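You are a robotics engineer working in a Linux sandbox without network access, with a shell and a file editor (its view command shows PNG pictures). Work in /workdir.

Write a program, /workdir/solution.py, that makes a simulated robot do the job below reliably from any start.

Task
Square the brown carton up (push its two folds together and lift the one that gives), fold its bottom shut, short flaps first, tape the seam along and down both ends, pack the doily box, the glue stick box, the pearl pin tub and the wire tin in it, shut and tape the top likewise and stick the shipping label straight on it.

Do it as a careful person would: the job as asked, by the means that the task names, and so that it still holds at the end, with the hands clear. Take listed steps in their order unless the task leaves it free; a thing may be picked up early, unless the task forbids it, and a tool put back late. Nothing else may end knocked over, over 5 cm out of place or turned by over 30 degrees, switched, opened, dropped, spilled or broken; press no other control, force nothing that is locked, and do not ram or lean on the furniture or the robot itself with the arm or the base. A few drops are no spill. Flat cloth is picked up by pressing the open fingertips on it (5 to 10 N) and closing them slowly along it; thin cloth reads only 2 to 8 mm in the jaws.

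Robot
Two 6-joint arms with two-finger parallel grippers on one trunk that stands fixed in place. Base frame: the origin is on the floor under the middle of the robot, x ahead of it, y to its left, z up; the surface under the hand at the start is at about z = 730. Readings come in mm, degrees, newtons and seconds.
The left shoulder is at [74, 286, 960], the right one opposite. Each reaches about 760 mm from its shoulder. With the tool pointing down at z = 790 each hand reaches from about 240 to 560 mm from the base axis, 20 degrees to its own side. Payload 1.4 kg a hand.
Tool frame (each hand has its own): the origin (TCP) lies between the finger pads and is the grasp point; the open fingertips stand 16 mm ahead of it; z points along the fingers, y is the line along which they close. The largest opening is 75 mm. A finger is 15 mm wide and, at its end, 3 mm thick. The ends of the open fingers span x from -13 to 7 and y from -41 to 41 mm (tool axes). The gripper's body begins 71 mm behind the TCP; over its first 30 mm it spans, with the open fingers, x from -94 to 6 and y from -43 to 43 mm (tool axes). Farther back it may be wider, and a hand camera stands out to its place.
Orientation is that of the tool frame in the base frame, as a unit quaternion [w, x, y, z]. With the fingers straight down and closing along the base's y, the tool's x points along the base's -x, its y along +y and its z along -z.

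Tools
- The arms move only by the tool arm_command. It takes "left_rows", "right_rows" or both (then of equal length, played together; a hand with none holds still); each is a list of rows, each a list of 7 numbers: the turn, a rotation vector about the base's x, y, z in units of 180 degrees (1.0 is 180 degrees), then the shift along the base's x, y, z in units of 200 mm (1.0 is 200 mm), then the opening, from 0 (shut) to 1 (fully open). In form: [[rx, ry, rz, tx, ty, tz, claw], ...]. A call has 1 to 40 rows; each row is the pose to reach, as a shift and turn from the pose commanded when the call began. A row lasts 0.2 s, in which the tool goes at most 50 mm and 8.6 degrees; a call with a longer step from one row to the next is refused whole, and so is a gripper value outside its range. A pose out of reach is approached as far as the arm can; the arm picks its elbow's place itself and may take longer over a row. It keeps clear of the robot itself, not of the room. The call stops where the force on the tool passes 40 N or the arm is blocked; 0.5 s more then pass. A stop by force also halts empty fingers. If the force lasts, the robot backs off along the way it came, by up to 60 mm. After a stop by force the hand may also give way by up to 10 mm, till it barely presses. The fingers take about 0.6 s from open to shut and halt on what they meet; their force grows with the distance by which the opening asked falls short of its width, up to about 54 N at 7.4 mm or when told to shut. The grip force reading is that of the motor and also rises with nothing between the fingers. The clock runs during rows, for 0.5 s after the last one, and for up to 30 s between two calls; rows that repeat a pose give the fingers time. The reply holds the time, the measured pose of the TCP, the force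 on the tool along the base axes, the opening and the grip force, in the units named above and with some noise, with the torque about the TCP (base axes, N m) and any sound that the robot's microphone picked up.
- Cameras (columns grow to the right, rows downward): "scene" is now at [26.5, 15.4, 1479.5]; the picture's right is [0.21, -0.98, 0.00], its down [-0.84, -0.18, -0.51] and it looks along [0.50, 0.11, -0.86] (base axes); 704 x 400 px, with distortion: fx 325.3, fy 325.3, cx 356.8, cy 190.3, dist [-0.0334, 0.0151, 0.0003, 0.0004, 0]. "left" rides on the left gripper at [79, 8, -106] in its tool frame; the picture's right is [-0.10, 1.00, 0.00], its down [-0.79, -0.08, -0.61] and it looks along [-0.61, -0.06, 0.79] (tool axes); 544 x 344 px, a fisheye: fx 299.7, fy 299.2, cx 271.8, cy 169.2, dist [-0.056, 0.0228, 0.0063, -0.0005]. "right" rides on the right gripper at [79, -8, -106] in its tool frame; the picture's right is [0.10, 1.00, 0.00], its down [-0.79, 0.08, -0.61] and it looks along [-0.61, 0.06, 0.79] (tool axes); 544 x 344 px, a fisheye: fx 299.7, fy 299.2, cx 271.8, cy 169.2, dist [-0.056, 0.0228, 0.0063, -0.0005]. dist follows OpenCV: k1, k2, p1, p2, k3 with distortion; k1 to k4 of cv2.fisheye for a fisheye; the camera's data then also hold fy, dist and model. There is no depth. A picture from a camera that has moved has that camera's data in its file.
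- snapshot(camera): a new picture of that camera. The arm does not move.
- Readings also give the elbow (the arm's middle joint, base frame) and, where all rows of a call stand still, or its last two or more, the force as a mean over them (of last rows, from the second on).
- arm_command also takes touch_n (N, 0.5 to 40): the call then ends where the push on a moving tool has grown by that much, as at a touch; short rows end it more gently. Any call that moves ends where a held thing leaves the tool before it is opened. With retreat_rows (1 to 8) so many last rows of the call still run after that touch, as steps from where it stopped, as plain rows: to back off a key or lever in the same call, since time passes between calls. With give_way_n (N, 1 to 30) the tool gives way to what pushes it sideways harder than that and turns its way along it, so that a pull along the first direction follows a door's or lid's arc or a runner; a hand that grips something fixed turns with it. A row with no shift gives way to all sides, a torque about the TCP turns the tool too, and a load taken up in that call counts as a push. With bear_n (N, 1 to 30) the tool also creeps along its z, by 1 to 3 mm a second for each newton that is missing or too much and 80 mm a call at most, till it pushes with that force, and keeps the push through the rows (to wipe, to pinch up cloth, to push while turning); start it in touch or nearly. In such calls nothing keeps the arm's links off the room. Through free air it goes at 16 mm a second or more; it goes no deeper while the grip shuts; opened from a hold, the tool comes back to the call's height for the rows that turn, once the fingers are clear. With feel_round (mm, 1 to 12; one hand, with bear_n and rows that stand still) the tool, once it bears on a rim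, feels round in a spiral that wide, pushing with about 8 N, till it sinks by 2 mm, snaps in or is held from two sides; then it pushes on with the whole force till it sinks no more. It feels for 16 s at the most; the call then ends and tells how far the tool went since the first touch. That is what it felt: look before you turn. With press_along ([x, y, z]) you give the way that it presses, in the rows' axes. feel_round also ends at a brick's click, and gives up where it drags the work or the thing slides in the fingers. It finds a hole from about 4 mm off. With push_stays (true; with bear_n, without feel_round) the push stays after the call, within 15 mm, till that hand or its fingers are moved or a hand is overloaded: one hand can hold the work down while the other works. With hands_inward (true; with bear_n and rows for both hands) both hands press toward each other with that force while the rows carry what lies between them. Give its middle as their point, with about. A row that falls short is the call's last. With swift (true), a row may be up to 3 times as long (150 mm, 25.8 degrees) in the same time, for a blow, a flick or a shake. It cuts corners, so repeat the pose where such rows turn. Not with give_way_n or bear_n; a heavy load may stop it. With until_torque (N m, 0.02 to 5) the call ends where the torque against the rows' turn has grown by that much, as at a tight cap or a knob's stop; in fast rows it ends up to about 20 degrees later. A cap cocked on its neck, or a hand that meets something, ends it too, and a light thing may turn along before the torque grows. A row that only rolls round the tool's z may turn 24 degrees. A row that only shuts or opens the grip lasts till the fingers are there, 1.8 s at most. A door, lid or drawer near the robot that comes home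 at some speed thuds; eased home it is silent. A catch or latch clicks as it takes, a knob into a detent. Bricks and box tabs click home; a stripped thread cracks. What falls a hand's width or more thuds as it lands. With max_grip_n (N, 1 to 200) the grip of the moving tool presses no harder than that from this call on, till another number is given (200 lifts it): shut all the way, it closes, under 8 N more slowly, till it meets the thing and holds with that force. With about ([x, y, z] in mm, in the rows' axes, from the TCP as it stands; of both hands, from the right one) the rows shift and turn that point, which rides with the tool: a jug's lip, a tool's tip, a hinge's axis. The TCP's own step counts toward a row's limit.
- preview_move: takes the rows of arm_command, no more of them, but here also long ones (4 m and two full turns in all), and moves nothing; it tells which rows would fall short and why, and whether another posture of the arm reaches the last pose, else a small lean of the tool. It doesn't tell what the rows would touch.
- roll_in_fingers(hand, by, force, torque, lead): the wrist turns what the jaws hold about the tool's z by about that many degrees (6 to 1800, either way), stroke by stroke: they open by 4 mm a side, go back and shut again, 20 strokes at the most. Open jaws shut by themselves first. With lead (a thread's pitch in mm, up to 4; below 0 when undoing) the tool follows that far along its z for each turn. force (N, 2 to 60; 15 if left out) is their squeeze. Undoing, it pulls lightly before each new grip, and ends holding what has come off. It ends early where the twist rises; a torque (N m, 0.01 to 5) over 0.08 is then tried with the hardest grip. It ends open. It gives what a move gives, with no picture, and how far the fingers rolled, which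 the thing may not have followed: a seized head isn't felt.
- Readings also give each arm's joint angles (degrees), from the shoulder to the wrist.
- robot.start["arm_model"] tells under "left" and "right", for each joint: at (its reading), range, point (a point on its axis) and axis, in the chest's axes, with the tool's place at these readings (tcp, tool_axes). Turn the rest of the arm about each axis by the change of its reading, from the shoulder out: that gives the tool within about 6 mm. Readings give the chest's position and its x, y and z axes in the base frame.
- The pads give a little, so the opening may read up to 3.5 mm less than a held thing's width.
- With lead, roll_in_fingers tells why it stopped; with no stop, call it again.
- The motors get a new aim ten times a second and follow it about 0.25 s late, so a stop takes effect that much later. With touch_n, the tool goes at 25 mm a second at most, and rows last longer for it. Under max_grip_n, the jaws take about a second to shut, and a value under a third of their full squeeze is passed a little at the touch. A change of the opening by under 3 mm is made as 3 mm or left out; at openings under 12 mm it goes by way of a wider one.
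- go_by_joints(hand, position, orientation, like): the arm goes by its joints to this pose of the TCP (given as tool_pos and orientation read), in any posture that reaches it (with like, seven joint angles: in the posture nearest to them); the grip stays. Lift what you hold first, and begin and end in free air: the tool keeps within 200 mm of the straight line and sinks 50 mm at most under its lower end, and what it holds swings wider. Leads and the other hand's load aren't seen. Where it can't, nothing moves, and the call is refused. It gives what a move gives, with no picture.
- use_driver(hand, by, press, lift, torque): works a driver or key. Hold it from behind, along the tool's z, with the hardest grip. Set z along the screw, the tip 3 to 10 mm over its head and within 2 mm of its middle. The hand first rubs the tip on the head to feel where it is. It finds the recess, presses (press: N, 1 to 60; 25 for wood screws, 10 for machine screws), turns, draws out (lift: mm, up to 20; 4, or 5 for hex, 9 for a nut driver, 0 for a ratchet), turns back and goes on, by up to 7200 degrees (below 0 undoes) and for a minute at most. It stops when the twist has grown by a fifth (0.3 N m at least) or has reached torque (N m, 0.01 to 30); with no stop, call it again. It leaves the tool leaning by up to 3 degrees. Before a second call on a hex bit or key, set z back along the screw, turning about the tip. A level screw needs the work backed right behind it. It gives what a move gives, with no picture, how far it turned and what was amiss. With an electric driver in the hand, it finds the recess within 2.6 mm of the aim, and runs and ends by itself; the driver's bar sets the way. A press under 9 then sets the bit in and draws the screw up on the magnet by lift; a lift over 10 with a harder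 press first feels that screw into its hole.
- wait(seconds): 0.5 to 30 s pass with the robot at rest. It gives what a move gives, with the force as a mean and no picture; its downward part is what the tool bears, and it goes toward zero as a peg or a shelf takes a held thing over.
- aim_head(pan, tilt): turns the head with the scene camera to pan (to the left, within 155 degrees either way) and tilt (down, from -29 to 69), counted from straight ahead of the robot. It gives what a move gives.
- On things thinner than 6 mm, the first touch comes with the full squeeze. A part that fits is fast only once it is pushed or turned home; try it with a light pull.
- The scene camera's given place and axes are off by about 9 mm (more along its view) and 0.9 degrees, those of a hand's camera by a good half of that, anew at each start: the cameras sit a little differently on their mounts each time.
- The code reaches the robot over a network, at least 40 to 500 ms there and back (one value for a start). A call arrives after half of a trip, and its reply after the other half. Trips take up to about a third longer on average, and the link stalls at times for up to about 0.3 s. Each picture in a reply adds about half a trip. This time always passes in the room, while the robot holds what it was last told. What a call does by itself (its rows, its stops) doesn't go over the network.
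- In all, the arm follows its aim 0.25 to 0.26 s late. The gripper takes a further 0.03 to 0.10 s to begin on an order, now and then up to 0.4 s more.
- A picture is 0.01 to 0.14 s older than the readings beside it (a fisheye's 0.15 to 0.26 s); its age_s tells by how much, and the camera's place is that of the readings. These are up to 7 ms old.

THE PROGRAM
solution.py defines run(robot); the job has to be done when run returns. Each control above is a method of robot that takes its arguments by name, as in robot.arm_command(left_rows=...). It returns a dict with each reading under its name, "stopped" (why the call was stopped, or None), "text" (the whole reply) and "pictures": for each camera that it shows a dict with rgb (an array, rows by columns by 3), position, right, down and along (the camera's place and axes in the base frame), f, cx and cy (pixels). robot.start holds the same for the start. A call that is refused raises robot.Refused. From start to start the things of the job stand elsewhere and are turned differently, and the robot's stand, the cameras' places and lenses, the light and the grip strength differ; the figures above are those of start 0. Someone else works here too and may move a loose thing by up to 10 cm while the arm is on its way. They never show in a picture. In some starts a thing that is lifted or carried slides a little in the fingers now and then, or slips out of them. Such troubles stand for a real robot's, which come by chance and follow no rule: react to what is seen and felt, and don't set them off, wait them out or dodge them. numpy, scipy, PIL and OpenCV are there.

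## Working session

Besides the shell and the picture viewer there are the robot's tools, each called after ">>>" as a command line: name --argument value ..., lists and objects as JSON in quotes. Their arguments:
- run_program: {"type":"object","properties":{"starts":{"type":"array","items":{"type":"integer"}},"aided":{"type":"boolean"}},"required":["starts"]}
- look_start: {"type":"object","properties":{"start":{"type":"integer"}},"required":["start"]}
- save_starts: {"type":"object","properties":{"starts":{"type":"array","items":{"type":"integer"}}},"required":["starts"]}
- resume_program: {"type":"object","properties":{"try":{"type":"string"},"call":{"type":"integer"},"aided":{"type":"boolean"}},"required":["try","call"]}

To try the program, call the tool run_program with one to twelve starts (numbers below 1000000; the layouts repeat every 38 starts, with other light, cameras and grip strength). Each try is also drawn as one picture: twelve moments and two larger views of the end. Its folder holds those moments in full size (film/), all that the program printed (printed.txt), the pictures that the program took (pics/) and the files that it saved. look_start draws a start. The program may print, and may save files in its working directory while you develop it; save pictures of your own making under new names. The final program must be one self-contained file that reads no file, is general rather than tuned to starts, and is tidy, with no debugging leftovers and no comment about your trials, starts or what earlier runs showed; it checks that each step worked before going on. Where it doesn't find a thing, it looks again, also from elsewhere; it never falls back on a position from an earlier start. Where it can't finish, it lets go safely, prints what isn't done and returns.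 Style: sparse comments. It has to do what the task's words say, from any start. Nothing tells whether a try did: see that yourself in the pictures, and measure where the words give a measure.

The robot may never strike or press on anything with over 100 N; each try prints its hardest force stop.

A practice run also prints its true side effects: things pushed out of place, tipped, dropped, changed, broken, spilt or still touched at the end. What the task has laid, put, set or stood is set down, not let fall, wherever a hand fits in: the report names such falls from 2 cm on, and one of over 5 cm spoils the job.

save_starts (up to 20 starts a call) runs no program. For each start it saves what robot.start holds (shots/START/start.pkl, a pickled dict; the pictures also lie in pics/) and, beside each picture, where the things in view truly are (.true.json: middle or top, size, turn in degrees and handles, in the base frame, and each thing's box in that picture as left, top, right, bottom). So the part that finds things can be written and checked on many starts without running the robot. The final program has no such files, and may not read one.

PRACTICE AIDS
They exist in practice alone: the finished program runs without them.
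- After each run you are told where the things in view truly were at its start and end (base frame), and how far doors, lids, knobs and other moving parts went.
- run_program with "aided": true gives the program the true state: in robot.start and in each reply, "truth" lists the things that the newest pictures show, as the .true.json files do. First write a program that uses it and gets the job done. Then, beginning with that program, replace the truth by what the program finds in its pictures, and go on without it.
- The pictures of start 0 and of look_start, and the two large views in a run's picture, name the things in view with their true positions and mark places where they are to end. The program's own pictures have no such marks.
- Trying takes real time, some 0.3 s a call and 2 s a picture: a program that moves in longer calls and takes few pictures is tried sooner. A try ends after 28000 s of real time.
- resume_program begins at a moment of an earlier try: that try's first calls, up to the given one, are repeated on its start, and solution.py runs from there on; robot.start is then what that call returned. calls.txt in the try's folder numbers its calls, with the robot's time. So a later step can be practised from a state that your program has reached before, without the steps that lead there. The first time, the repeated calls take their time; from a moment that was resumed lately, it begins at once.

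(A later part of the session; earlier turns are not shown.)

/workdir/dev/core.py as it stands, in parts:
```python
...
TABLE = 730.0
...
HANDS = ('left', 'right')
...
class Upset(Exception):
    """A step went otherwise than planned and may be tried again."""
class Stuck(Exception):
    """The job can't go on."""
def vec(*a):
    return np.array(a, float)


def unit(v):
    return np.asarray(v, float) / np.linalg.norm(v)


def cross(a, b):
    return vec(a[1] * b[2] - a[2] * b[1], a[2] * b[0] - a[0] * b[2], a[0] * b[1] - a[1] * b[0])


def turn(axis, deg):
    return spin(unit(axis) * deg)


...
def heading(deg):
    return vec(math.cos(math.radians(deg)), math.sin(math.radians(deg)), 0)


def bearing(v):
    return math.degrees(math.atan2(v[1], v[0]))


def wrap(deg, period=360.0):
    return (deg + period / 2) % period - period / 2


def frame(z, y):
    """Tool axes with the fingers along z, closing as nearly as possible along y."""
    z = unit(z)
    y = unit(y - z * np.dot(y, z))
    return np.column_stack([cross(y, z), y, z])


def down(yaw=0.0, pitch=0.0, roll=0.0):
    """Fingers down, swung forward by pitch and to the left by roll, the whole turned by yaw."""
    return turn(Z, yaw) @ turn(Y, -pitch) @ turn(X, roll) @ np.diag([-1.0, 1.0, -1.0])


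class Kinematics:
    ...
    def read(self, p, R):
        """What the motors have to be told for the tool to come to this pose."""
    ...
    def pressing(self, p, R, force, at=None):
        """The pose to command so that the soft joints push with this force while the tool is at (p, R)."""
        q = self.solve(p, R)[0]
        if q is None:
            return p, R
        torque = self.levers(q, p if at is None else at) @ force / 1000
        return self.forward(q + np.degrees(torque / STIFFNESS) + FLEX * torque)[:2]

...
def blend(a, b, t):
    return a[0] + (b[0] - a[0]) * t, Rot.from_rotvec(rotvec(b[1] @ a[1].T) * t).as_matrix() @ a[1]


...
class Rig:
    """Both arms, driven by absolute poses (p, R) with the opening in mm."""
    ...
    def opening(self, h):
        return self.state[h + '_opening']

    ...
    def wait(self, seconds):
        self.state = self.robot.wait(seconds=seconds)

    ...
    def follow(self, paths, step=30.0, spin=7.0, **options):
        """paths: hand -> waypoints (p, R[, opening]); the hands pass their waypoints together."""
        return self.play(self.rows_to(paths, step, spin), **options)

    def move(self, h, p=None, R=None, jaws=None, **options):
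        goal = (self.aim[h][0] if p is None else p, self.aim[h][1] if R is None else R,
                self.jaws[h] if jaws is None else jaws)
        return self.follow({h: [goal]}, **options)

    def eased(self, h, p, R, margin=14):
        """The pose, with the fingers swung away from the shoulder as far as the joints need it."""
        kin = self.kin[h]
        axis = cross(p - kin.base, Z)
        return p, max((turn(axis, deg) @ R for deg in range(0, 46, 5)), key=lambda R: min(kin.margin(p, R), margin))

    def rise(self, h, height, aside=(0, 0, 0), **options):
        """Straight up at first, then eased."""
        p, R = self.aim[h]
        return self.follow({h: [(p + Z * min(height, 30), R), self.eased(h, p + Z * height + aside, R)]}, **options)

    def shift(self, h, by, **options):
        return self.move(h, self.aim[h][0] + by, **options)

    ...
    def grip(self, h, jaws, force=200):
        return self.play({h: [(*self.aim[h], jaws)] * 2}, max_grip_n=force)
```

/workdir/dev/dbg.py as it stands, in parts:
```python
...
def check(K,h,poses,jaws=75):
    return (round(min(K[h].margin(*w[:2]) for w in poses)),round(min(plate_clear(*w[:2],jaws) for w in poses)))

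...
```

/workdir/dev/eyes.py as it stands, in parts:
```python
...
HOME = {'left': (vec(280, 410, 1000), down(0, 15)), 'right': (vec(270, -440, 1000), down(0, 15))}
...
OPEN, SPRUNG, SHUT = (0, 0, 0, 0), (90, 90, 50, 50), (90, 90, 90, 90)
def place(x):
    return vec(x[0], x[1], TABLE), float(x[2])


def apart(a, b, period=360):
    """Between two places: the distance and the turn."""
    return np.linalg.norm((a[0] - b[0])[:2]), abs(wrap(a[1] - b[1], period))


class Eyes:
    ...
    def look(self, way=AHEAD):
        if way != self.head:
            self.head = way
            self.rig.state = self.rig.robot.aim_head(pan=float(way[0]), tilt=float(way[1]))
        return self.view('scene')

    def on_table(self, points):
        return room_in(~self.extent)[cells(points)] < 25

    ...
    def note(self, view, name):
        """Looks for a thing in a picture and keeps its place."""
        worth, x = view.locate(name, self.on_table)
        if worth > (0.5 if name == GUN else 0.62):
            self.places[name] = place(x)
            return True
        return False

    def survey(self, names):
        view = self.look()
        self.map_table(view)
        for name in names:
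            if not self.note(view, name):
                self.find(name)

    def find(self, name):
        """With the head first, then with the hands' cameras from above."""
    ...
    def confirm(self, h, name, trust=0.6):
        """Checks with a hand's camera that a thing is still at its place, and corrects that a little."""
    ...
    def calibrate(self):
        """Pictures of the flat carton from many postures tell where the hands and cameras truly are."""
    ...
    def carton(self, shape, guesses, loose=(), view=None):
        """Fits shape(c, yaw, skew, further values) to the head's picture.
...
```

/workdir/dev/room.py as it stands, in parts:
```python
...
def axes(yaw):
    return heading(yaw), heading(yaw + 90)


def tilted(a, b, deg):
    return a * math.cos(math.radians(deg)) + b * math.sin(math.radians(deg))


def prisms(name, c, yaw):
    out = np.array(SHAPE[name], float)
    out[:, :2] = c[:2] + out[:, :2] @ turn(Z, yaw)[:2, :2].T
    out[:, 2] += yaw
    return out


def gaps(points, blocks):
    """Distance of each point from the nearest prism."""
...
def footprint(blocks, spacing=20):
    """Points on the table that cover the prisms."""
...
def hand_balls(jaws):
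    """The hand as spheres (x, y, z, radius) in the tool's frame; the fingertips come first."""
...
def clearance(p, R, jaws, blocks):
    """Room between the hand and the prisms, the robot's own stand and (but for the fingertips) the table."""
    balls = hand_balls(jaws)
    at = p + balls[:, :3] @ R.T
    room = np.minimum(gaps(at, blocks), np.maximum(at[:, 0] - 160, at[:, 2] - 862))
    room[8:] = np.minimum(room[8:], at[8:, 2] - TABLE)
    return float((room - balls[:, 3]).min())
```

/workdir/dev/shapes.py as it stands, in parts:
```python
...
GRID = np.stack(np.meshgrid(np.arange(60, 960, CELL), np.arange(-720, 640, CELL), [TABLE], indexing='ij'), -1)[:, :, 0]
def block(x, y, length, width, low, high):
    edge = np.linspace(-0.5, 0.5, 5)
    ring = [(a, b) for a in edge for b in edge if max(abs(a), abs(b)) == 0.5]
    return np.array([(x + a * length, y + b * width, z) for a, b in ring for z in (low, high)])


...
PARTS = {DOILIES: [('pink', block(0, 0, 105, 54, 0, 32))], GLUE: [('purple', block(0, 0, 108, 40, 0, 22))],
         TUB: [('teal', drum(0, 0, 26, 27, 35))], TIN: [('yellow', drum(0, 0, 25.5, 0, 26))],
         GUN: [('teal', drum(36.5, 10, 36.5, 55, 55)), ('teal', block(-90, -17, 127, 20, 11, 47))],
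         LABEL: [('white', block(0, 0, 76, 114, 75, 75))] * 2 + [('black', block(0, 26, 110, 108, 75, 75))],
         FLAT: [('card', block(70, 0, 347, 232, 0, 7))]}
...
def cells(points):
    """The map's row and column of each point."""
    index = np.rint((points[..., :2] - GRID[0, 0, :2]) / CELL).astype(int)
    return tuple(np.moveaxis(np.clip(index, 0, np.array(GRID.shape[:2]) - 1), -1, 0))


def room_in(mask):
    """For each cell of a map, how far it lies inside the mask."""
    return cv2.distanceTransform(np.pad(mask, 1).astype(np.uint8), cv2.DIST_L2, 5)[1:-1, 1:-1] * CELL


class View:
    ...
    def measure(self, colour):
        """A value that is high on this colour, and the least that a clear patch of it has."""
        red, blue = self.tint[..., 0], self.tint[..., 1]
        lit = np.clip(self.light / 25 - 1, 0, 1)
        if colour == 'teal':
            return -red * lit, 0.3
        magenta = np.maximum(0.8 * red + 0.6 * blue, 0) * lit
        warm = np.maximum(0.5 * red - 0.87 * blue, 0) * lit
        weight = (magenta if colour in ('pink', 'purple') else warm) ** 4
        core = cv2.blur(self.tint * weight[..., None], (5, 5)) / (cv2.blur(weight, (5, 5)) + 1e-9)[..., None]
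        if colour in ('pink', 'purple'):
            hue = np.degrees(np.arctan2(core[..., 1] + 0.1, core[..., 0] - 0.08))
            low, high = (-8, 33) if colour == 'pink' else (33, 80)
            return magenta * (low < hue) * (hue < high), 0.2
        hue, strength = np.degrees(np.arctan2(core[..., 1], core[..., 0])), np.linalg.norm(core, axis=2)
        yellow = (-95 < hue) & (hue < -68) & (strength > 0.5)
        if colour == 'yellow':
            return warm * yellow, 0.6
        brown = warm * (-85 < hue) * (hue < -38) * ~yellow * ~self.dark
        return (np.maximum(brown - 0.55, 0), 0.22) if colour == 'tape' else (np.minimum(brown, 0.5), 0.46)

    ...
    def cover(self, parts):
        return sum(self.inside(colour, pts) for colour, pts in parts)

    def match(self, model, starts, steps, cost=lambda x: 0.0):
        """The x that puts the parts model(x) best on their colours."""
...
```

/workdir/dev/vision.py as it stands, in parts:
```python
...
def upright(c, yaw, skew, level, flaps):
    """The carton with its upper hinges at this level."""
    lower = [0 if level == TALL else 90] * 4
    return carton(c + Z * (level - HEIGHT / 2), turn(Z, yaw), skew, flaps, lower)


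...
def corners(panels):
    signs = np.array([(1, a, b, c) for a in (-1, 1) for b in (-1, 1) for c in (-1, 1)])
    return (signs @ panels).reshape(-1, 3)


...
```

```bash
cd /workdir && python3 - <<'E'
p='dev/core.py'; s=open(p).read()
a=s.index("    def eased("); b=s.index("    def rise(")
s=s[:a]+'''    def eased(self, h, p, R, margin=14):
        """The pose, with the fingers swung away from the shoulder as far as the joints need it."""
        kin = self.kin[h]
        out = unit((p - kin.base) * [1, 1, 0])
        for back in range(0, 200, 15):
            at = p - out * back
            best = max((turn(cross(out, Z), deg) @ R for deg in range(0, 46, 5)), key=lambda R: min(kin.margin(at, R), margin))
            if kin.margin(at, best) > 2:
                return at, best
        return p, R

'''+s[b:]
open(p,'w').write(s)
E
cat > dev/job.py <<'E'
from eyes import *

SIDE = {'left': -1, 'right': 1}
SQUARING = vec(380, -20, TABLE), -88.0
# Where the carton stands for its bottom, halfway through its turn, for packing and for its top.
BENCH, HALFWAY, PACKING, FINISH = (vec(x, y, TABLE) for x, y in ((400, -50), (420, -45), (355, 0), (428, -50)))
YAW = -45.0
AXLE = 58.3  # from the shut bottom to the line about which the carton is turned over


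def fold_poses(c, yaw, gap):
    """Fingertips at the flat carton's two folds."""
    u = heading(yaw)
    return {'left': (c - u * (LENGTH / 2 + 11 + gap), down(yaw + 90, 0, -35)),
            'right': (c + u * (LENGTH / 2 + WIDTH + 11 + gap), down(yaw + 90, 0, 30))}


def clamp_poses(middle, yaw, swing, gap):
    """Fingertips on the end walls: the hands' poses and the tips' places."""
    u = heading(yaw)
    T = turn(u, swing)
    R = {'left': T @ turn(u, -50) @ down(yaw + 90, 0, -30), 'right': T @ down(yaw, -8)}
    tip = {h: middle + u * SIDE[h] * (LENGTH / 2 + BOARD + gap) for h in HANDS}
    return {h: (tip[h] - R[h] @ corner, R[h], tip[h]) for h, corner in (('left', vec(0, -3, 16)), ('right', vec(7, 0, 16)))}


def under(poses, height):
    """Prisms under those parts of the hands that come lower than this."""
    balls = hand_balls(10)
    return np.array([(x, y, 0, 2 * r, 2 * r, r, 99) for p, R, *_ in poses
                     for (x, y, z), r in zip(p + balls[:, :3] @ R.T, balls[:, 3]) if z - r < TABLE + height + 8]).reshape(-1, 7)


def squaring_zone(c, yaw, height):
    return np.vstack([prisms(FLAT, c, yaw), under([(p + Z * 16, R) for p, R in fold_poses(c, yaw, 24).values()], height)])


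def turning_zone(height):
    poses = [pose for c, up, swing in ((HALFWAY, 73.5, 82), (PACKING, AXLE, 6)) for gap in (0, 24)
             for pose in clamp_poses(c + Z * up, YAW, swing, gap).values()]
    spots = (BENCH, HALFWAY, HALFWAY - heading(YAW + 90) * 32, PACKING)
    return np.vstack([*(prisms(CARTON, c, YAW) for c in spots), under(poses, height)])


class Hands:
    def __init__(self, rig, eyes):
        self.rig, self.eyes = rig, eyes

    def press(self, h, p, R, force, at=None):
        return self.rig.kin[h].pressing(p, R, force, at)

    def touch_down(self, h, depth=45):
        """Lowers a hand until it touches; returns the TCP's place there."""
        self.rig.shift(h, -Z * depth, step=4, touch_n=6)
        return self.rig.pose(h)[0]

    def bear(self, h, force):
        """Raises or lowers a hand that rests on something till it presses about so hard; returns by how much."""
        total = 0.0
        for _ in range(6):
            self.rig.wait(0.5)
            step = float(np.clip((self.rig.force(h)[2] - force) / 3.5, -3, 4))
            if abs(step) < 0.8:
                break
            self.rig.shift(h, Z * step)
            total += step
        return total

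    def home(self, *hands):
        rig = self.rig
        paths = {}
        for h in hands or HANDS:
            p, R = rig.aim[h]
            if np.linalg.norm(p - HOME[h][0]) > 5:
                paths[h] = [rig.eased(h, p + Z * max(0, 1000 - p[2]), R), HOME[h]]
        if paths:
            rig.follow(paths, step=45, spin=8)

    def arrive(self, goals, above=55):
        self.rig.follow({h: [(*self.rig.eased(h, p + Z * above, R), jaws), (p + Z * 25, R), (p, R)]
                         for h, (p, R, jaws) in goals.items()})


class Folder(Hands):
    def slide_flat(self, c, yaw, goal, goal_yaw):
        rig = self.rig
        R = {h: down((yaw + goal_yaw) / 4 + 45, 0, SIDE[h] * 20) for h in HANDS}
        along = {'left': -45, 'right': 185}
        u, v = axes(yaw)
        across = {h: float(np.clip((300 - (c + u * along[h])[0]) / v[0], 10, 90)) for h in HANDS}

        def spot(h, t):
            u, v = axes(yaw + (goal_yaw - yaw) * t)
            return c + (goal - c) * t + u * along[h] + v * across[h]

        rig.follow({h: [(*rig.eased(h, spot(h, 0) + Z * 150, R[h]), 0), (spot(h, 0) + Z * 48, R[h])] for h in HANDS}, step=40)
        self.eyes.expect(lying, c, yaw, 2, 20)
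        z = {h: self.touch_down(h)[2] - TABLE for h in HANDS}
        paths = {h: [] for h in HANDS}
        for t in [0, 0, *np.linspace(0, 1, 14), 1]:
            for h in HANDS:
                way = spot(h, 1) - spot(h, 0)
                drag = 2.5 * min(1, t * 4) * way / max(15, np.linalg.norm(way))
                paths[h].append(self.press(h, spot(h, t) + Z * z[h], R[h], drag - Z * 5))
        rig.follow(paths)
        rig.follow({h: [(rig.pose(h)[0] + Z * dz, R[h]) for dz in (0, 30)] for h in HANDS})

    def square_up(self, c, yaw):
        """Pushes the folds together, and the one that rises over till the carton stays square."""
        rig = self.rig
        u = heading(yaw)
        R = {h: pose[1] for h, pose in fold_poses(c, yaw, 0).items()}
        jaws = {'left': 0, 'right': 10}

        def beside(h, gap, up):
            return fold_poses(c, yaw, gap)[h][0] + Z * up

        rig.follow({h: [(*rig.eased(h, beside(h, 24, 110), R[h]), jaws[h]), (beside(h, 24, 38), R[h])] for h in HANDS}, step=40)
        self.eyes.expect(lying, c, yaw, 2)
        z = {h: self.touch_down(h)[2] - TABLE for h in HANDS}
        rig.follow({h: [self.press(h, beside(h, gap, z[h]), R[h], -u * SIDE[h] * push - Z * 2.5)
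                        for gap, push in ((24, 0), (16, 2), (0, 4), (0, 7), (0, 9))] for h in HANDS}, step=6)
        a, b = (rig.pose(h)[0] for h in HANDS)
        hinge = b - WIDTH * tilted(u, Z, 2)

        def arc(plan):
            push = [f * tilted(u, Z, 0.6 * (t - 2)) for t, f in plan]
            rig.follow({'left': [self.press('left', a, R['left'], u * np.dot(f, u) - Z * 2.5) for f in push],
                        'right': [self.press('right', hinge + WIDTH * tilted(u, Z, t), R['right'], -f)
                                  for (t, _), f in zip(plan, push)]})

        arc([(2, 13), (3, 16), (5, 17), (8, 17), (12, 17), (16, 16), (20, 15), (25, 14), (30, 12), (35, 11), (40, 10)])
        if np.dot(rig.pose('right')[0] - rig.pose('left')[0] - (b - a), u) > -15:
            raise Upset("the carton's fold didn't rise")
        arc([(t, np.interp(t, (40, 60, 90), (10, 7, 5))) for t in range(45, 91, 5)])
        hinge += u * np.dot(rig.pose('left')[0] - a, u)
        a = rig.pose('left')[0]
        rig.follow({'left': [(a - u * back + Z * up, R['left']) for back, up in ((12, 8), (35, 80), (170, 200))]})
        rig.follow({'right': [self.press('right', hinge + WIDTH * tilted(u, Z, t), R['right'], -Z * 3) for t in range(94, 135, 4)]})
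        rig.wait(1)
        rig.follow({'right': [(hinge + WIDTH * tilted(u, Z, t) + 4 * tilted(u, Z, t - 90), R['right']) for t in range(130, 79, -5)]})
        rig.shift('right', Z * 60 + u * 30)

    def stand_up(self, c, yaw, skew):
        """Lifts the lying tube by its near upper flap and stands it on its far end."""
        rig = self.rig
        half = HEIGHT / 2 + FLAP - 1
        start = c + heading(yaw + 90) * half
        end = BENCH - heading(YAW + 90) * (WIDTH / 2 + BOARD)

        def hold(tilt, slack=0, lift=0, back=0):
            u, v = axes(np.interp(tilt, (30, 85), (yaw, YAW)))
            edge = start + (end - start) * np.interp(tilt, (28, 65), (0, 1)) + Z * lift
            T = turn(u, -tilt)
            p = edge + T @ (-v * (half + HEIGHT / 2 + 42) + Z * (WIDTH + 1.5 * BOARD) - u * 15)
            z = -T @ tilted(-v, Z, slack)
            R = frame(tilted(z, u, 24), np.cross(u, z))
            return p - R[:, 2] * back, R

        p, R = hold(0, 30, 0, 75)
        rig.follow({'left': [(p + Z * 60, R, 75), (p, R)]})
        self.eyes.expect(lying, c, yaw, skew)
        rig.move('left', *hold(0, 30))
        rig.follow({'left': [(*hold(30 * k, 30 - 30 * k), 75 - 75 * k) for k in np.linspace(0, 1, 9)]}, max_grip_n=30)
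        rig.grip('left', 0, 30)
        rig.follow({'left': [hold(t, 0, np.interp(t, (30, 35, 60, 90), (15, 25, 40, 50))) for t in range(30, 91, 5)]},
                   step=20, spin=5, carrying=True)
        self.touch_down('left', 70)
        rig.grip('left', 50)
        rig.shift('left', Z * 55 - heading(YAW) * 30)

    def fold(self, h, hinge, inward, posture, last, holder, long=False, twist=0.0):
        """Pushes a flap round its hinge with a fingertip; posture(tip, deg) gives the hand's pose for that."""
        rig = self.rig
        lag = 0.0
        held, was = rig.aim[holder], rig.pose(holder)[0]
        for stage in ((-5, 3, 10, 16, 22, 28), (35, 45), (*range(55, last, 12), last)):
            paths = {h: [], holder: []}
            for deg in stage:
                if long:
                    tip = inward * 49 * math.sin(math.radians(deg)) + Z * np.interp(deg, (25, 45, 60, 90), (57, 46, 33, 1))
                else:
                    tip = np.interp(deg, (0, 65, 120), (52, 51, 48)) * tilted(Z, inward, deg)
                strength = np.interp(deg, (-5, 25, 60), (0, 8, 7.5) if long else (0, 6, 5))
                force = strength * tilted(inward, -Z, min(deg + (0 if long else 15), 90))
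                p, R, jaws = posture(hinge + tip - 2 * tilted(inward, -Z, deg), deg)
                paths[h].append((*self.press(h, p + inward * lag * np.interp(deg, (45, 90), (1, 0.3)), R, force), jaws))
                turned = turn(Z, np.interp(deg, (3, 22), (0, twist))) @ held[1]
                paths[holder].append(self.press(holder, held[0], turned, -force * [1, 1, 0], p))
            rig.follow(paths, step=12)
            lag += np.dot(p - rig.pose(h)[0] + rig.pose(holder)[0] - was, inward)

    def shut(self, c, yaw, skew, level):
        """Folds the four upper flaps, whose long hinges are at this level, short flaps first."""
        rig = self.rig
        u, v = axes(yaw)
        short = {h: c + Z * (level - BOARD) + u * SIDE[h] * (LENGTH + BOARD) / 2 for h in HANDS}
        R = down(yaw + 90, 25, 6)

        def astride_end(inward, up, jaws):
            return short['right'] - u * inward + Z * up - R[:, 2] * 16 - R[:, 1] * jaws / 2, R, jaws

        # The right short flap is creased against its wall, so that it stays down by itself.
        first = {'right': astride_end(-28, 46, 70), 'left': (short['left'] + 45 * tilted(Z, -u, 6), down(yaw + skew, 20, -6), 70)}
        rig.follow({h: [(*rig.eased(h, p + Z * 70, turned), jaws)] for h, (p, turned, jaws) in first.items()}, step=40)
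        self.eyes.expect(lambda *at: upright(*at, level, OPEN), c, yaw, skew)
        self.arrive(first)
        rig.grip('left', 0)
        self.fold('right', short['right'], -u, lambda tip, deg: (tip - R[:, 2] * 16 + u * 38, R, 70), 110, 'left', twist=90 - skew)
        rig.follow({'right': [astride_end(36, -32, 50), astride_end(26, -38, 34), astride_end(16, -38, 18)]}, step=6, max_grip_n=200)
        rig.wait(1.5)
        rig.follow({'right': [astride_end(*k) for k in ((26, -38, 36), (38, -28, 56), (44, -8, 70), (44, 25, 70), (30, 95, 70))]}, step=14)
        self.arrive({'right': (c + Z * (level + 45) - v * (WIDTH + BOARD) / 2 + u * 62, down(yaw, 15), 70)})
        rig.grip('right', 0)
        rig.grip('left', 40)
        rig.rise('left', 55)

        # The left hand straddles the far long flap: one finger folds the short flap, the other will back the carton.
        def astride_side(tip, deg):
            R = down(yaw, np.interp(deg, (30, 80), (35, 12)))
            return tip - R[:, 2] * 16 - R[:, 0] * np.interp(deg, (30, 80), (-8, 4)) + v * 50, R, 62

        self.arrive({'left': astride_side(short['left'] - u * 25 + Z * 48, 0)})
        self.fold('left', short['left'], u, astride_side, 92, 'right')
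        rig.grip('right', 40)
        rig.rise('right', 60)

        along = float(np.clip(np.dot(rig.pose('left')[0] - c, u), -65, -30))
        near, far = (c + Z * level + v * side * (WIDTH + BOARD) / 2 + u * along for side in (-1, 1))

        def corner(tip, deg):
            R = down(yaw, 0, 45)
            return tip - R[:, 2] * 16 - R[:, 1] * 36, R, 72

        rig.move('right', *corner(near - v * 45 + u * 80 + Z * 115, 0))
        self.arrive({'right': corner(near - v * 22 + Z * 57, 0)}, 30)
        self.fold('right', near, v, corner, 90, 'left', long=True)
        rig.move('right', *self.press('right', *rig.pose('right'), -Z * 12 + v))

        def closed(tip, deg):
            R = down(yaw, 40)
            return tip - R[:, 2] * 16 - R[:, 0] * 4 - v * 2, R, 0

        p, held = rig.pose('left')
        rig.follow({'left': [(p, held), (p + Z * 25, down(yaw, 20)), (p + Z * 55, down(yaw, 35)),
                             (far + Z * 105 + v * 10, down(yaw, 45), 62),
                             closed(far + v * 28 + Z * 90, 0), closed(far + v * 24 + Z * 57, 0)]}, step=20)
        self.fold('left', far, -v, closed, 90, 'right', long=True)
        rig.wait(2)
        rig.follow({'left': [closed(far - v * back + Z * up, 0) for back, up in ((40, 25), (20, 55), (-10, 120))],
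                    'right': [corner(near + v * back + Z * up, 0) for back, up in ((40, 25), (20, 55), (-10, 120))]}, step=14)

    def carry(self, start, yaw, goal, swing=(35, 35), lift=lambda t: 0.0, check=lambda: None):
        """Clamps the end walls between both hands, along the axis through start, and brings that to the goal."""
        rig = self.rig

        def clamp(t, gap=0.0, push=0.0, up=0.0):
            way = yaw + (YAW - yaw) * t
            poses = clamp_poses(start + (goal - start) * t + Z * up, way, np.interp(t, (0, 1), swing), gap)
            return {h: (*self.press(h, p, R, -heading(way) * SIDE[h] * push, tip), 0) for h, (p, R, tip) in poses.items()}

        def go(*poses, **options):
            rig.follow({h: [p[h] for p in poses] for h in HANDS}, **options)

        def clear(t, up):
            return {h: (*rig.eased(h, *pose[:2]), pose[2]) for h, pose in clamp(t, 26, 0, up).items()}

        go(clear(0, 170), step=40)
        check()
        go(clear(0, 70), clamp(0, 18), step=35)
        go(clamp(0, 0, 2.5), clamp(0, 0, 8), step=6)
        go(*(clamp(t, 0, 8, lift(t)) for t in np.linspace(0, 1, 13)), step=14, spin=5)
        if lift(1):
            go(clamp(1, 0, 6), clamp(1, 0, 4, -6), step=5)
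        go(clamp(1), clamp(1, 20), step=8)
        go(clear(1, 70), clear(1, 170), step=35)

    def tip(self, axis, yaw, goal, below, beyond, check):
        """A quarter turn away from the robot. The carton reaches so far below the axis and beyond it."""
        def lift(t):
            return 14 + np.dot(tilted(X, Y, 76 * t)[:2], (below, beyond)) - below - (beyond - below) * t
        self.carry(axis + Z * below, yaw, goal + Z * beyond, (82, 6), lift, check)
E
cat > dev/tape.py <<'E'
from job import *

# In the gun's frame, whose origin is its middle at the handle's height.
ROLLER, ROLL, GUN_CENTRE = vec(140.5, -49.5, 0), vec(36.5, 10, 0), vec(20, -5, 0)
FRONT_GRIP, BACK_GRIP = (vec(-60, -17, 1), down(0, 25)), (vec(-50, -17, 2), down(180, -20))
HANDLE, GUN_WEIGHT = 29.0, 4.3


def gun_grip(gun, grip):
    """The right hand's pose on the gun, which lies at this place."""
    T = turn(Z, gun[1])
    return gun[0] + Z * HANDLE + T @ grip[0], T @ grip[1]


class Taper(Hands):
    hold = None  # the tool's pose in the gun's frame while the gun is in the hand

    def parking(self):
        """A place near the gun's own where the wrist can take it from either end."""
        eyes, kin = self.eyes, self.rig.kin['right']
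        c, yaw = eyes.places[GUN]
        avoid = np.vstack([turning_zone(58), eyes.blocks(GUN, CARTON, FLAT, *SIZE)])
        items = [footprint(prisms(name, *eyes.places[name])) for name in SIZE]
        inside = room_in(eyes.extent)
        spots = []
        for way in (64, 72, 56):
            for x in range(-80, 161, 20):
                for y in range(-120, 61, 20):
                    roll = c + turn(Z, yaw) @ ROLL + vec(x, y, 0)
                    park = roll - turn(Z, way) @ ROLL, way
                    body = prisms(GUN, *park)
                    if inside[cells(roll)] > 48 and gaps(footprint(body), avoid).min() > 14:
                        spots.append((math.hypot(x, y) + abs(way - 64) * 2 + 70 * sum(gaps(p, body).min() < 18 for p in items), park))
        for _, park in sorted(spots, key=lambda s: s[0]):
            poses = [(p + Z * up, R) for p, R in (gun_grip(park, FRONT_GRIP), gun_grip(park, BACK_GRIP)) for up in (0, 80, 150)]
            if min(kin.margin(*pose) for pose in poses) > 7:
                return park
        raise Stuck('there is no room to turn the tape gun round')

    def take_gun(self, grip):
        rig, eyes = self.rig, self.eyes
        p, R = gun_grip(eyes.places[GUN], grip)
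        rig.follow({'right': [(*rig.eased('right', p + Z * 150, R, 6), 70), (p + Z * 55, R)]}, step=45, spin=8)
        c, yaw = gun = eyes.confirm('right', GUN)
        p, R = gun_grip(gun, grip)
        rig.move('right', p + rig.lag('right') * [1, 1, 0], R, 55, step=5, touch_n=15)
        if rig.pose('right')[0][2] > p[2] + 8:
            raise Upset("the hand met something over the gun's handle")
        p, R = rig.pose('right')
        rig.grip('right', 0)
        if not 12 < rig.opening('right') < 30:
            raise Upset("the gun's handle isn't in the fingers")
        p, R = rig.pose('right')
        T = turn(Z, bearing(R[:, 1]) - bearing(grip[1][:, 1]))
        at = T.T @ (p - c - Z * HANDLE)
        self.hold = vec(at[0], grip[0][1], at[2]), T.T @ R
        rig.kin['right'].load = GUN_WEIGHT, self.hold[1].T @ (GUN_CENTRE - self.hold[0])
        rig.move('right', p + Z * 70, R, step=15, carrying=True)

    def lay_gun(self, gun):
        rig = self.rig
        p, R = gun_grip(gun, self.hold)
        rig.move('right', p + Z * 70, R, carrying=True)
        rig.move('right', p + Z * 22, step=15, carrying=True)
        p = p + rig.lag('right') * [1, 1, 0]
        rig.move('right', p, step=5, touch_n=15)
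        self.let_go()
        self.eyes.places[GUN] = gun

    def let_go(self):
        rig = self.rig
        self.hold = None
        rig.kin['right'].load = 0.0, 0 * Z
        rig.move('right', *rig.pose('right'))
        rig.grip('right', 55)
        rig.rise('right', 90, step=20)

    def tape(self, c, yaw, level):
        """Runs the gun up the right wall, along the seam and down the left wall, while the left hand holds the carton."""
        rig = self.rig
        u, v = axes(yaw)
        top = c + Z * (level + BOARD / 2)
        end = LENGTH / 2 + BOARD + 13

        def gun(along, up, tilt, force=0 * Z):
            x = -tilted(Z, -u, tilt)
            G = np.column_stack([x, cross(-v, x), -v])
            at = top + u * along + Z * up
            return self.press('right', at + G @ (self.hold[0] - ROLLER), G @ self.hold[1], force, at)

        def across(up, force=0 * Z):
            R, tip = down(yaw, 42), top - u * 65 + Z * up
            return *self.press('left', tip - R[:, 2] * 16 - R[:, 0] * 7, R, force, tip), 56

        def beside(up, force=0 * Z):
            R, tip = down(yaw, 32, -40), top - u * 55 + v * 58 + Z * up
            return *self.press('left', tip - R[:, 2] * 16, R, force, tip), 0

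        def draw(holder, *way):
            rig.follow({'right': [gun(*w) for w in way],
                        'left': [holder(rest, -Z * 14 - 0.8 * u * np.dot(w[3], u)) for w in way]}, step=7, carrying=True)

        rig.shift('right', Z * 70, carrying=True)
        rig.follow({'left': [across(130)]}, step=40)
        self.eyes.expect(lambda *at: upright(*at, level, SPRUNG), c, yaw, 90)
        rig.follow({'left': [across(60)]}, step=40)
        rig.follow({'left': [across(up, -Z * f) for up, f in ((35, 2), (15, 10), (9, 14))]}, step=8)
        rest = 9 + self.bear('left', 20)
        rig.follow({'right': [gun(end + 70, 60, -5), gun(end + 35, -55, -10)]}, carrying=True)
        draw(across, (end + 12, -55, -10, 0 * Z), (end, -55, -10, -u * 6))
        draw(across, (end, -15, -10, -u * 6), (end, -5, -8, -u * 2), (end - 2, 8, -3, 0 * Z), (end - 10, 18, 3, 0 * Z), (end - 24, 18, 8, 0 * Z))
        draw(across, (end - 26, 13, 10, -Z * 6), (15, 13, 10, -Z * 6))
        p, R = across(50)[:2]
        rig.follow({'left': [across(0), across(25), (p - u * 30 + v * 30, R), beside(45)]}, step=14)
        rig.follow({'left': [beside(12), beside(7, -Z * 14)]}, step=8)
        rest = 7 + self.bear('left', 16)
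        draw(beside, (-50, 13, 22, -Z * 6), (-85, 13, 32, -Z * 6))
        draw(beside, (-96, 13, 38, -Z * 2), (-end, 12, 45, 0 * Z), (-end - 8, -2, 51, 0 * Z), (-end - 6, -14, 54, 0 * Z))
        draw(beside, (-end, -14, 54, u * 5))
        draw(beside, (-end, -55, 54, u * 5))
        # Tilting the gun back brings its blade onto the tape.
        for tilt in (48, 42, 36, 30):
            draw(beside, (-end, -55, tilt, u * 4))
        draw(beside, (-end - 35, -55, 30, 0 * Z), (-end - 40, 45, 25, 0 * Z))
        rig.follow({'left': [beside(0), beside(40)]})
        rig.follow({'right': [gun(0, 70, 10), gun(200, 70, 0)]}, carrying=True)

    def taped(self, c, yaw, level):
        """The shares of the seam and of the lanes down the left and the right wall that show tape."""
        rig, eyes = self.rig, self.eyes
        T = turn(Z, yaw)
        end = LENGTH / 2 + BOARD

        def shown(view, lane):
            right, _, area = view.inside('tape', c + lane @ T.T)
            return right / area

        view = eyes.look()
        shares = [shown(view, block(0, 0, 190, 20, level + 2, level + 2))]
        for h in HANDS:
            rig.follow({h: [(c + T @ vec(SIDE[h] * (end + 85), -10 - 20 * SIDE[h], level + 35), down(yaw + 45 + 55 * SIDE[h], 15), 75)]}, step=45, spin=8)
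            shares.append(shown(eyes.view(h), block(SIDE[h] * end, 0, 0, 20, level - 40, level - 6)))
            self.home(h)
        return shares
E
cat > dev/pack.py <<'E'
from tape import *

HAND_FOR = {DOILIES: 'left', GLUE: 'left', TUB: 'right', TIN: 'right'}
# In the carton: the middle along and across, the height of the bed, and the hand's pitch and roll.
BED = {GLUE: (-22, 37, FLOOR, -3, 18), DOILIES: (-30, -20, FLOOR, -3, -8),
       TIN: (-62, -16, FLOOR + 32, -4, -3), TUB: (-4, -16, FLOOR + 32, -2, -3)}
OFF_CENTRE = {GLUE: 17, DOILIES: 25, TUB: 0, TIN: 0}
GRIP_HEIGHT = {GLUE: 23, DOILIES: 30, TUB: 29, TIN: 24}
UPRIGHT, ANY_PITCH = (-3, 2, 7), (-25, -15, -3, *range(5, 51, 5), 53, 56, 58)


def wide(name):
    return min(75, SIZE[name][1] + 22)


class Packer(Hands):
    held = None  # the item in a hand: its name, and its middle and axes in the tool's frame

    def grasps(self, name, c, yaw, pitches):
        """The hand's poses for taking an item at this place, the best first."""
        kin = self.rig.kin[HAND_FOR[name]]
        blocks = self.eyes.blocks(name)
        ahead = bearing(c - kin.base)
        found = []
        for way in ahead + np.arange(-90, 91, 15) if name in ROUND else (yaw, yaw + 180):
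            for pitch in pitches:
                R = down(way, pitch)
                short = np.interp(pitch, (15, 16, 45, 58), (-OFF_CENTRE[name], 0, 6, 22))
                p = c - heading(way) * short + Z * max(GRIP_HEIGHT[name], pitch - 28)
                margin = kin.margin(p, R)
                if margin > 5 and kin.margin(p + Z * 45 + heading(ahead) * 3, R) > 2:
                    room = min(clearance(p + Z * up, R, wide(name), blocks) for up in (0, 45))
                    if room > 3:
                        found.append((min(margin, 18) + 2 * min(room, 14) - abs(pitch + 3) / 2 - abs(wrap(way - ahead)) / 30, p, R))
        return [g[1:] for g in sorted(found, key=lambda g: -g[0])]

    def take(self, name, p, R):
        rig, h = self.rig, HAND_FOR[name]
        c, yaw = self.eyes.places[name]
        high = Z * max(170, self.eyes.blocks(POSTER)[:, 6].max() + 20)
        rig.follow({h: [(*rig.eased(h, p + high, R), 75), rig.eased(h, p + Z * 90, R, 6), (p + Z * 45, R)]}, step=40, spin=8)
        seen, turned = self.eyes.confirm(h, name, np.interp(-R[2, 2], (0.6, 0.9), (0.3, 0.75)))
        T = turn(Z, 0 if name in ROUND else turned - yaw)
        p, R = seen + T @ (p - c), T @ R
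        p = p + rig.lag(h) * [1, 1, 0]
        rig.follow({h: [(p + Z * 35, R, wide(name)), (p, R)]}, step=5, touch_n=12)
        if rig.pose(h)[0][2] > p[2] + 7:
            raise Upset(f'the hand met something over the {name}')
        rig.grip(h, 0, 18)
        if not -8 < rig.opening(h) - SIZE[name][1] < 4:
            raise Upset(f"the {name} isn't in the fingers")
        p, R = rig.pose(h)
        self.held = name, R.T @ (seen + Z * SIZE[name][2] / 2 - p) * [1, 0, 1], R.T @ turn(Z, bearing(R[:, 1]) - 90)
        rig.move(h, p + Z * 25, R, step=12, carrying=True)

    def holding(self, c, yaw):
        """The hand's pose with the held item standing at this place."""
        name, middle, frame_in_hand = self.held
        R = turn(Z, yaw) @ frame_in_hand.T
        return c + Z * SIZE[name][2] / 2 - R @ middle, R

    def headroom(self, goal):
        """The least height at which the held item gets to a pose of the hand, or None."""
        name, middle, frame_in_hand = self.held
        h = HAND_FOR[name]
        blocks = self.eyes.blocks(name)
        base = block(0, 0, *SIZE[name][:2], *[-SIZE[name][2] / 2] * 2) @ frame_in_hand.T + middle
        start = self.rig.aim[h][0] - Z * 25, self.rig.aim[h][1]
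        for up in (25, 50, 75, 95):
            way = [(p + Z * up, R) for p, R in (blend(start, goal, t) for t in np.linspace(0, 1, 9))]
            if all(self.rig.kin[h].margin(p, R) > 1 and clearance(p, R, SIZE[name][1], blocks) > 3
                   and gaps(p + base @ R.T, blocks).min() > 6 for p, R in way):
                return up
        return None

    def spot(self, room):
        """A place for the held item, where room gives the free width of the table: (c, yaw, height on the way)."""
        name = self.held[0]
        kin, blocks = self.rig.kin[HAND_FOR[name]], self.eyes.blocks(name)
        here, spots = self.eyes.places[name][0], []
        for c in GRID[::4, ::4][room[::4, ::4] > SIZE[name][1] / 2 + 10]:
            reach = np.linalg.norm((c - kin.base)[:2])
            for aside in (0, -30, 30, -60, 60) if 230 < reach < 660 else ():
                yaw = bearing(c - kin.base) + aside
                free = room[cells(footprint(prisms(name, c, yaw), 30))].min()
                if free > 8:
                    spots.append((np.linalg.norm(c - here) / 5 + 2 * max(0, reach - 500) + 2 * max(0, 290 - c[0])
                                  + 2 * max(0, 32 - free) + abs(aside) / 4, c, yaw))
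        usable = []
        for _, c, yaw in sorted(spots, key=lambda s: s[0])[:400]:
            p, R = self.holding(c, yaw)
            if kin.margin(p, R) > 6 and clearance(p, R, wide(name), blocks) > 5 and (up := self.headroom((p, R))):
                usable.append((c, yaw, up))
                if self.grasps(name, c, yaw, UPRIGHT):
                    return usable[-1]
                if len(usable) > 8:
                    break
        return usable[0] if usable else None

    def set_down(self, c, yaw, up):
        rig, name = self.rig, self.held[0]
        h = HAND_FOR[name]
        p, R = self.holding(c, yaw)
        rig.follow({h: [(rig.aim[h][0] + Z * (up - 25), rig.aim[h][1]), (p + Z * up, R), (p + Z * 15, R)]}, step=25, carrying=True)
        rig.move(h, p - Z * 3, step=4, touch_n=6)
        rig.grip(h, wide(name))
        self.held = None
        self.eyes.places[name] = c, yaw
        rig.rise(h, 120)

    def relocate(self, name, avoid):
        """Moves an item to bare table outside these prisms, and if it can, to where it can be taken from straight above."""
        eyes = self.eyes
        eyes.survey([name])
        c, yaw = eyes.places[name]
        own = gaps(GRID, prisms(name, c, yaw)) < 32
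        room = room_in((eyes.bare | own & eyes.extent) & (gaps(GRID, np.vstack([avoid, eyes.blocks(name)])) > 10))
        ways = self.grasps(name, c, yaw, ANY_PITCH)
        if not ways:
            raise Stuck(f"the {name} can't be reached")
        self.take(name, *ways[0])
        spot = self.spot(room)
        self.set_down(*spot or (c, bearing(ways[0][1][:, 1]) - 90, 25))
        self.home(HAND_FOR[name])
        if not spot:
            raise Upset(f'there is no room for the {name}')

    def stow(self, c, yaw, check):
        """Lowers the held item into the open carton."""
        rig = self.rig
        name, middle, frame_in_hand = self.held
        h = HAND_FOR[name]
        u, v = axes(yaw)
        along, across, bed, pitch, roll = BED[name]
        R = turn(u, roll) @ down(yaw, pitch)
        low = np.abs((R @ frame_in_hand)[2]) @ vec(*SIZE[name]) / 2
        p = c + u * along + v * across + Z * (bed + low) - R @ middle

        def over(height):
            aside = v * across * np.interp(height, (0, 20, 130), (0, -0.1, -0.9))
            lean = turn(u, roll * np.interp(height, (35, 130), (1, 0)))
            return rig.eased(h, p + Z * height + aside, lean @ down(yaw, pitch * np.interp(height, (45, 100), (1, 0))), 6)

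        top = 190 - bed
        rig.follow({h: [rig.eased(h, rig.aim[h][0] * [1, 1, 0] + Z * (p[2] + top + 10), rig.aim[h][1]), over(top)]}, carrying=True)
        check()
        rig.follow({h: [over(height) for height in (150, 130, 100, 70, 45)]}, step=14, carrying=True)
        p = p + rig.lag(h) * [0.7, 0.7, 0]
        rig.follow({h: [over(height) for height in (25, 12, -4)]}, step=5, touch_n=8)
        if rig.pose(h)[0][2] > p[2] + 14:
            rig.follow({h: [over(height) for height in (45, 70, 100, 130, top)]}, step=20, carrying=True)
            raise Upset(f'the {name} caught on something in the carton')
        rig.grip(h, SIZE[name][1] + 8)
        self.held = None
        rig.follow({h: [over(height) for height in (20, 45, 70, 100, 130, top)]}, step=20)

    def packed(self, name, c, yaw):
        """Whether the hand's camera shows the item in the carton."""
        rig, h = self.rig, HAND_FOR[name]
        rig.move(h, *rig.eased(h, c + Z * 215 + heading(yaw) * 45, down(yaw, -15), 6), 75, step=40)
        view = self.eyes.view(h)
        inside = c + block(0, 0, LENGTH, WIDTH, FLOOR, SHORT_HEIGHT) @ turn(Z, yaw).T
        colour, pts = PARTS[name][0]
        return view.inside(colour, inside)[0] > 0.15 * view.inside(colour, c + pts)[2]


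class Labeller(Hands):
    def pinch(self, centre, way, pitch):
        """The left hand's pose, jaws above each other, on the near end of a label that points this way."""
        u, v = axes(way)
        R = down(way + 40, pitch) @ turn(Z, 90)
        return centre - u * 44 - v * 15 - R[:, 2] * 13, R

    def take_label(self):
        """Returns the hand's pitch, and its pose in the label's frame."""
        rig, eyes = self.rig, self.eyes
        c, yaw = eyes.places[LABEL]
        pitch = max(range(64, 50, -3), key=lambda pitch: min(rig.kin['left'].margin(*self.pinch(c + Z * 75, yaw + 90, pitch)), 8))
        p, R = self.pinch(c + Z * 75, yaw + 90, pitch)
        ahead = heading(yaw + 130)
        rig.follow({'left': [(*rig.eased('left', p - ahead * 70 + Z * 90, R), 50), (p - ahead * 50 + Z * 20, R)]}, step=40, spin=8)
        c, yaw = eyes.confirm('left', LABEL, 0.4)
        p, R = self.pinch(c + Z * 75, yaw + 90, pitch)
        rig.move('left', p - ahead * 25 + Z * 5, R, 26, step=8)
        rig.move('left', p + rig.lag('left'), step=5, touch_n=10)
        rig.grip('left', 0)
        u, T = heading(yaw + 90), turn(Z, yaw + 90)
        p, R = rig.pose('left')
        hold = T.T @ (p - c - Z * 75) * [1, 1, 0] + Z * 13 * math.cos(math.radians(pitch)), T.T @ R
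        rig.follow({'left': [(p + Z * up - u * back, R) for up, back in ((8, 20), (28, 60), (110, 70))]}, step=8)
        return hold

    def lay_label(self, c, yaw, hold):
        """Lays the held label on the carton's top, far end first, and pins it with the right hand."""
        rig = self.rig
        u, v = axes(yaw)
        T = turn(Z, yaw)
        middle = c - v * 22 + Z * (LOW + BOARD / 2)
        p, R = middle + T @ hold[0] + Z * 7 - u * 10 - v * 4, T @ hold[1]
        upright_hand = down(yaw + 90, 12, 12)

        def finger(along, across, up, force=0):
            tip = middle + u * along + v * across + Z * up
            return *self.press('right', tip - upright_hand[:, 2] * 16, upright_hand, -Z * force, tip), 0

        rig.follow({'left': [rig.eased('left', p + Z * 125 + u * 20, R, 6), (p + Z * 80 + u * 20, R)]}, step=25)
        rig.follow({'left': [(p + Z * up + u * ahead, R) for up, ahead in ((60, 14), (40, 8), (20, 2), (2, 0))]}, step=8)
        rig.follow({'right': [finger(60, -20, 110), finger(28, 0, 25)]}, step=40)
        rig.move('right', *finger(28, 0, 4, 5), step=6)
        self.bear('right', 8)
        back = -heading(yaw + 40)
        rig.follow({'left': [(p + Z * 5, R, 12)] * 2})
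        rig.follow({'left': [(p + back * away + Z * up, R) for away, up in ((15, 6), (40, 8), (70, 50))]}, step=6)

        def holder(up, force=0):
            R, tip = down(yaw, 32, -40), middle - u * 80 + v * 75 + Z * up
            return *self.press('left', tip - R[:, 2] * 16, R, -Z * force, tip), 0

        rig.follow({'left': [(p + back * 60 + v * 90 + Z * 90, R), holder(70), holder(15)]})
        rig.move('left', *holder(6, 12), step=6)
        self.bear('left', 12)
        level = np.dot(rig.pose('right')[0] + upright_hand[:, 2] * 16 - middle, Z)
        path = []
        for across in (0, -15, 15, -30, 30):
            for along in (52, -52):
                path += [finger(0, across, level + 8), finger(0, across, level, 5), finger(along, across, level, 5),
                         finger(along, across, level + 8)]
        rig.follow({'right': [finger(28, 0, level + 8), *path, finger(0, 0, 50)]}, step=14)
        rig.follow({'left': [holder(40)]})

    def label_seen(self, c, yaw):
        """The label on the carton's top: its turn against the carton and the share of it that is seen."""
        view = self.eyes.look()

        def model(x):
            return [('paper', c + (block(0, 0, 114, 76, 0, 0) @ turn(Z, x[2]).T + vec(*x[:2], LOW + 3)) @ turn(Z, yaw).T)]

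        x = view.match(model, [(0, -22, 0)], (8, 8, 5))
        right, _, area = view.cover(model(x))
        return x[2], right / area
E
cat > dev/main.py <<'E'
from pack import *


class Job(Folder, Taper, Packer, Labeller):
    def __init__(self, rig):
        super().__init__(rig, Eyes(rig))
        self.carton = None  # its place and skew when last seen
        self.gun_home = self.gun_park = None

    def attempt(self, step, *args, times=4):
        """Runs a step again, from a fresh look, as often as it is upset."""
        for _ in range(times):
            try:
                return step(*args)
            except Upset as upset:
                reason = str(upset)
                self.withdraw()
        raise Stuck(reason)

    def withdraw(self):
        """Puts down what is held, frees the fingers and brings both hands home."""
        rig = self.rig
        for _ in range(3):
            try:
                if self.held and rig.opening(HAND_FOR[self.held[0]]) > 20:
                    h, c = HAND_FOR[self.held[0]], self.eyes.places[self.held[0]][0]
                    way = self.held_way
                    p, R = self.holding(c, way)
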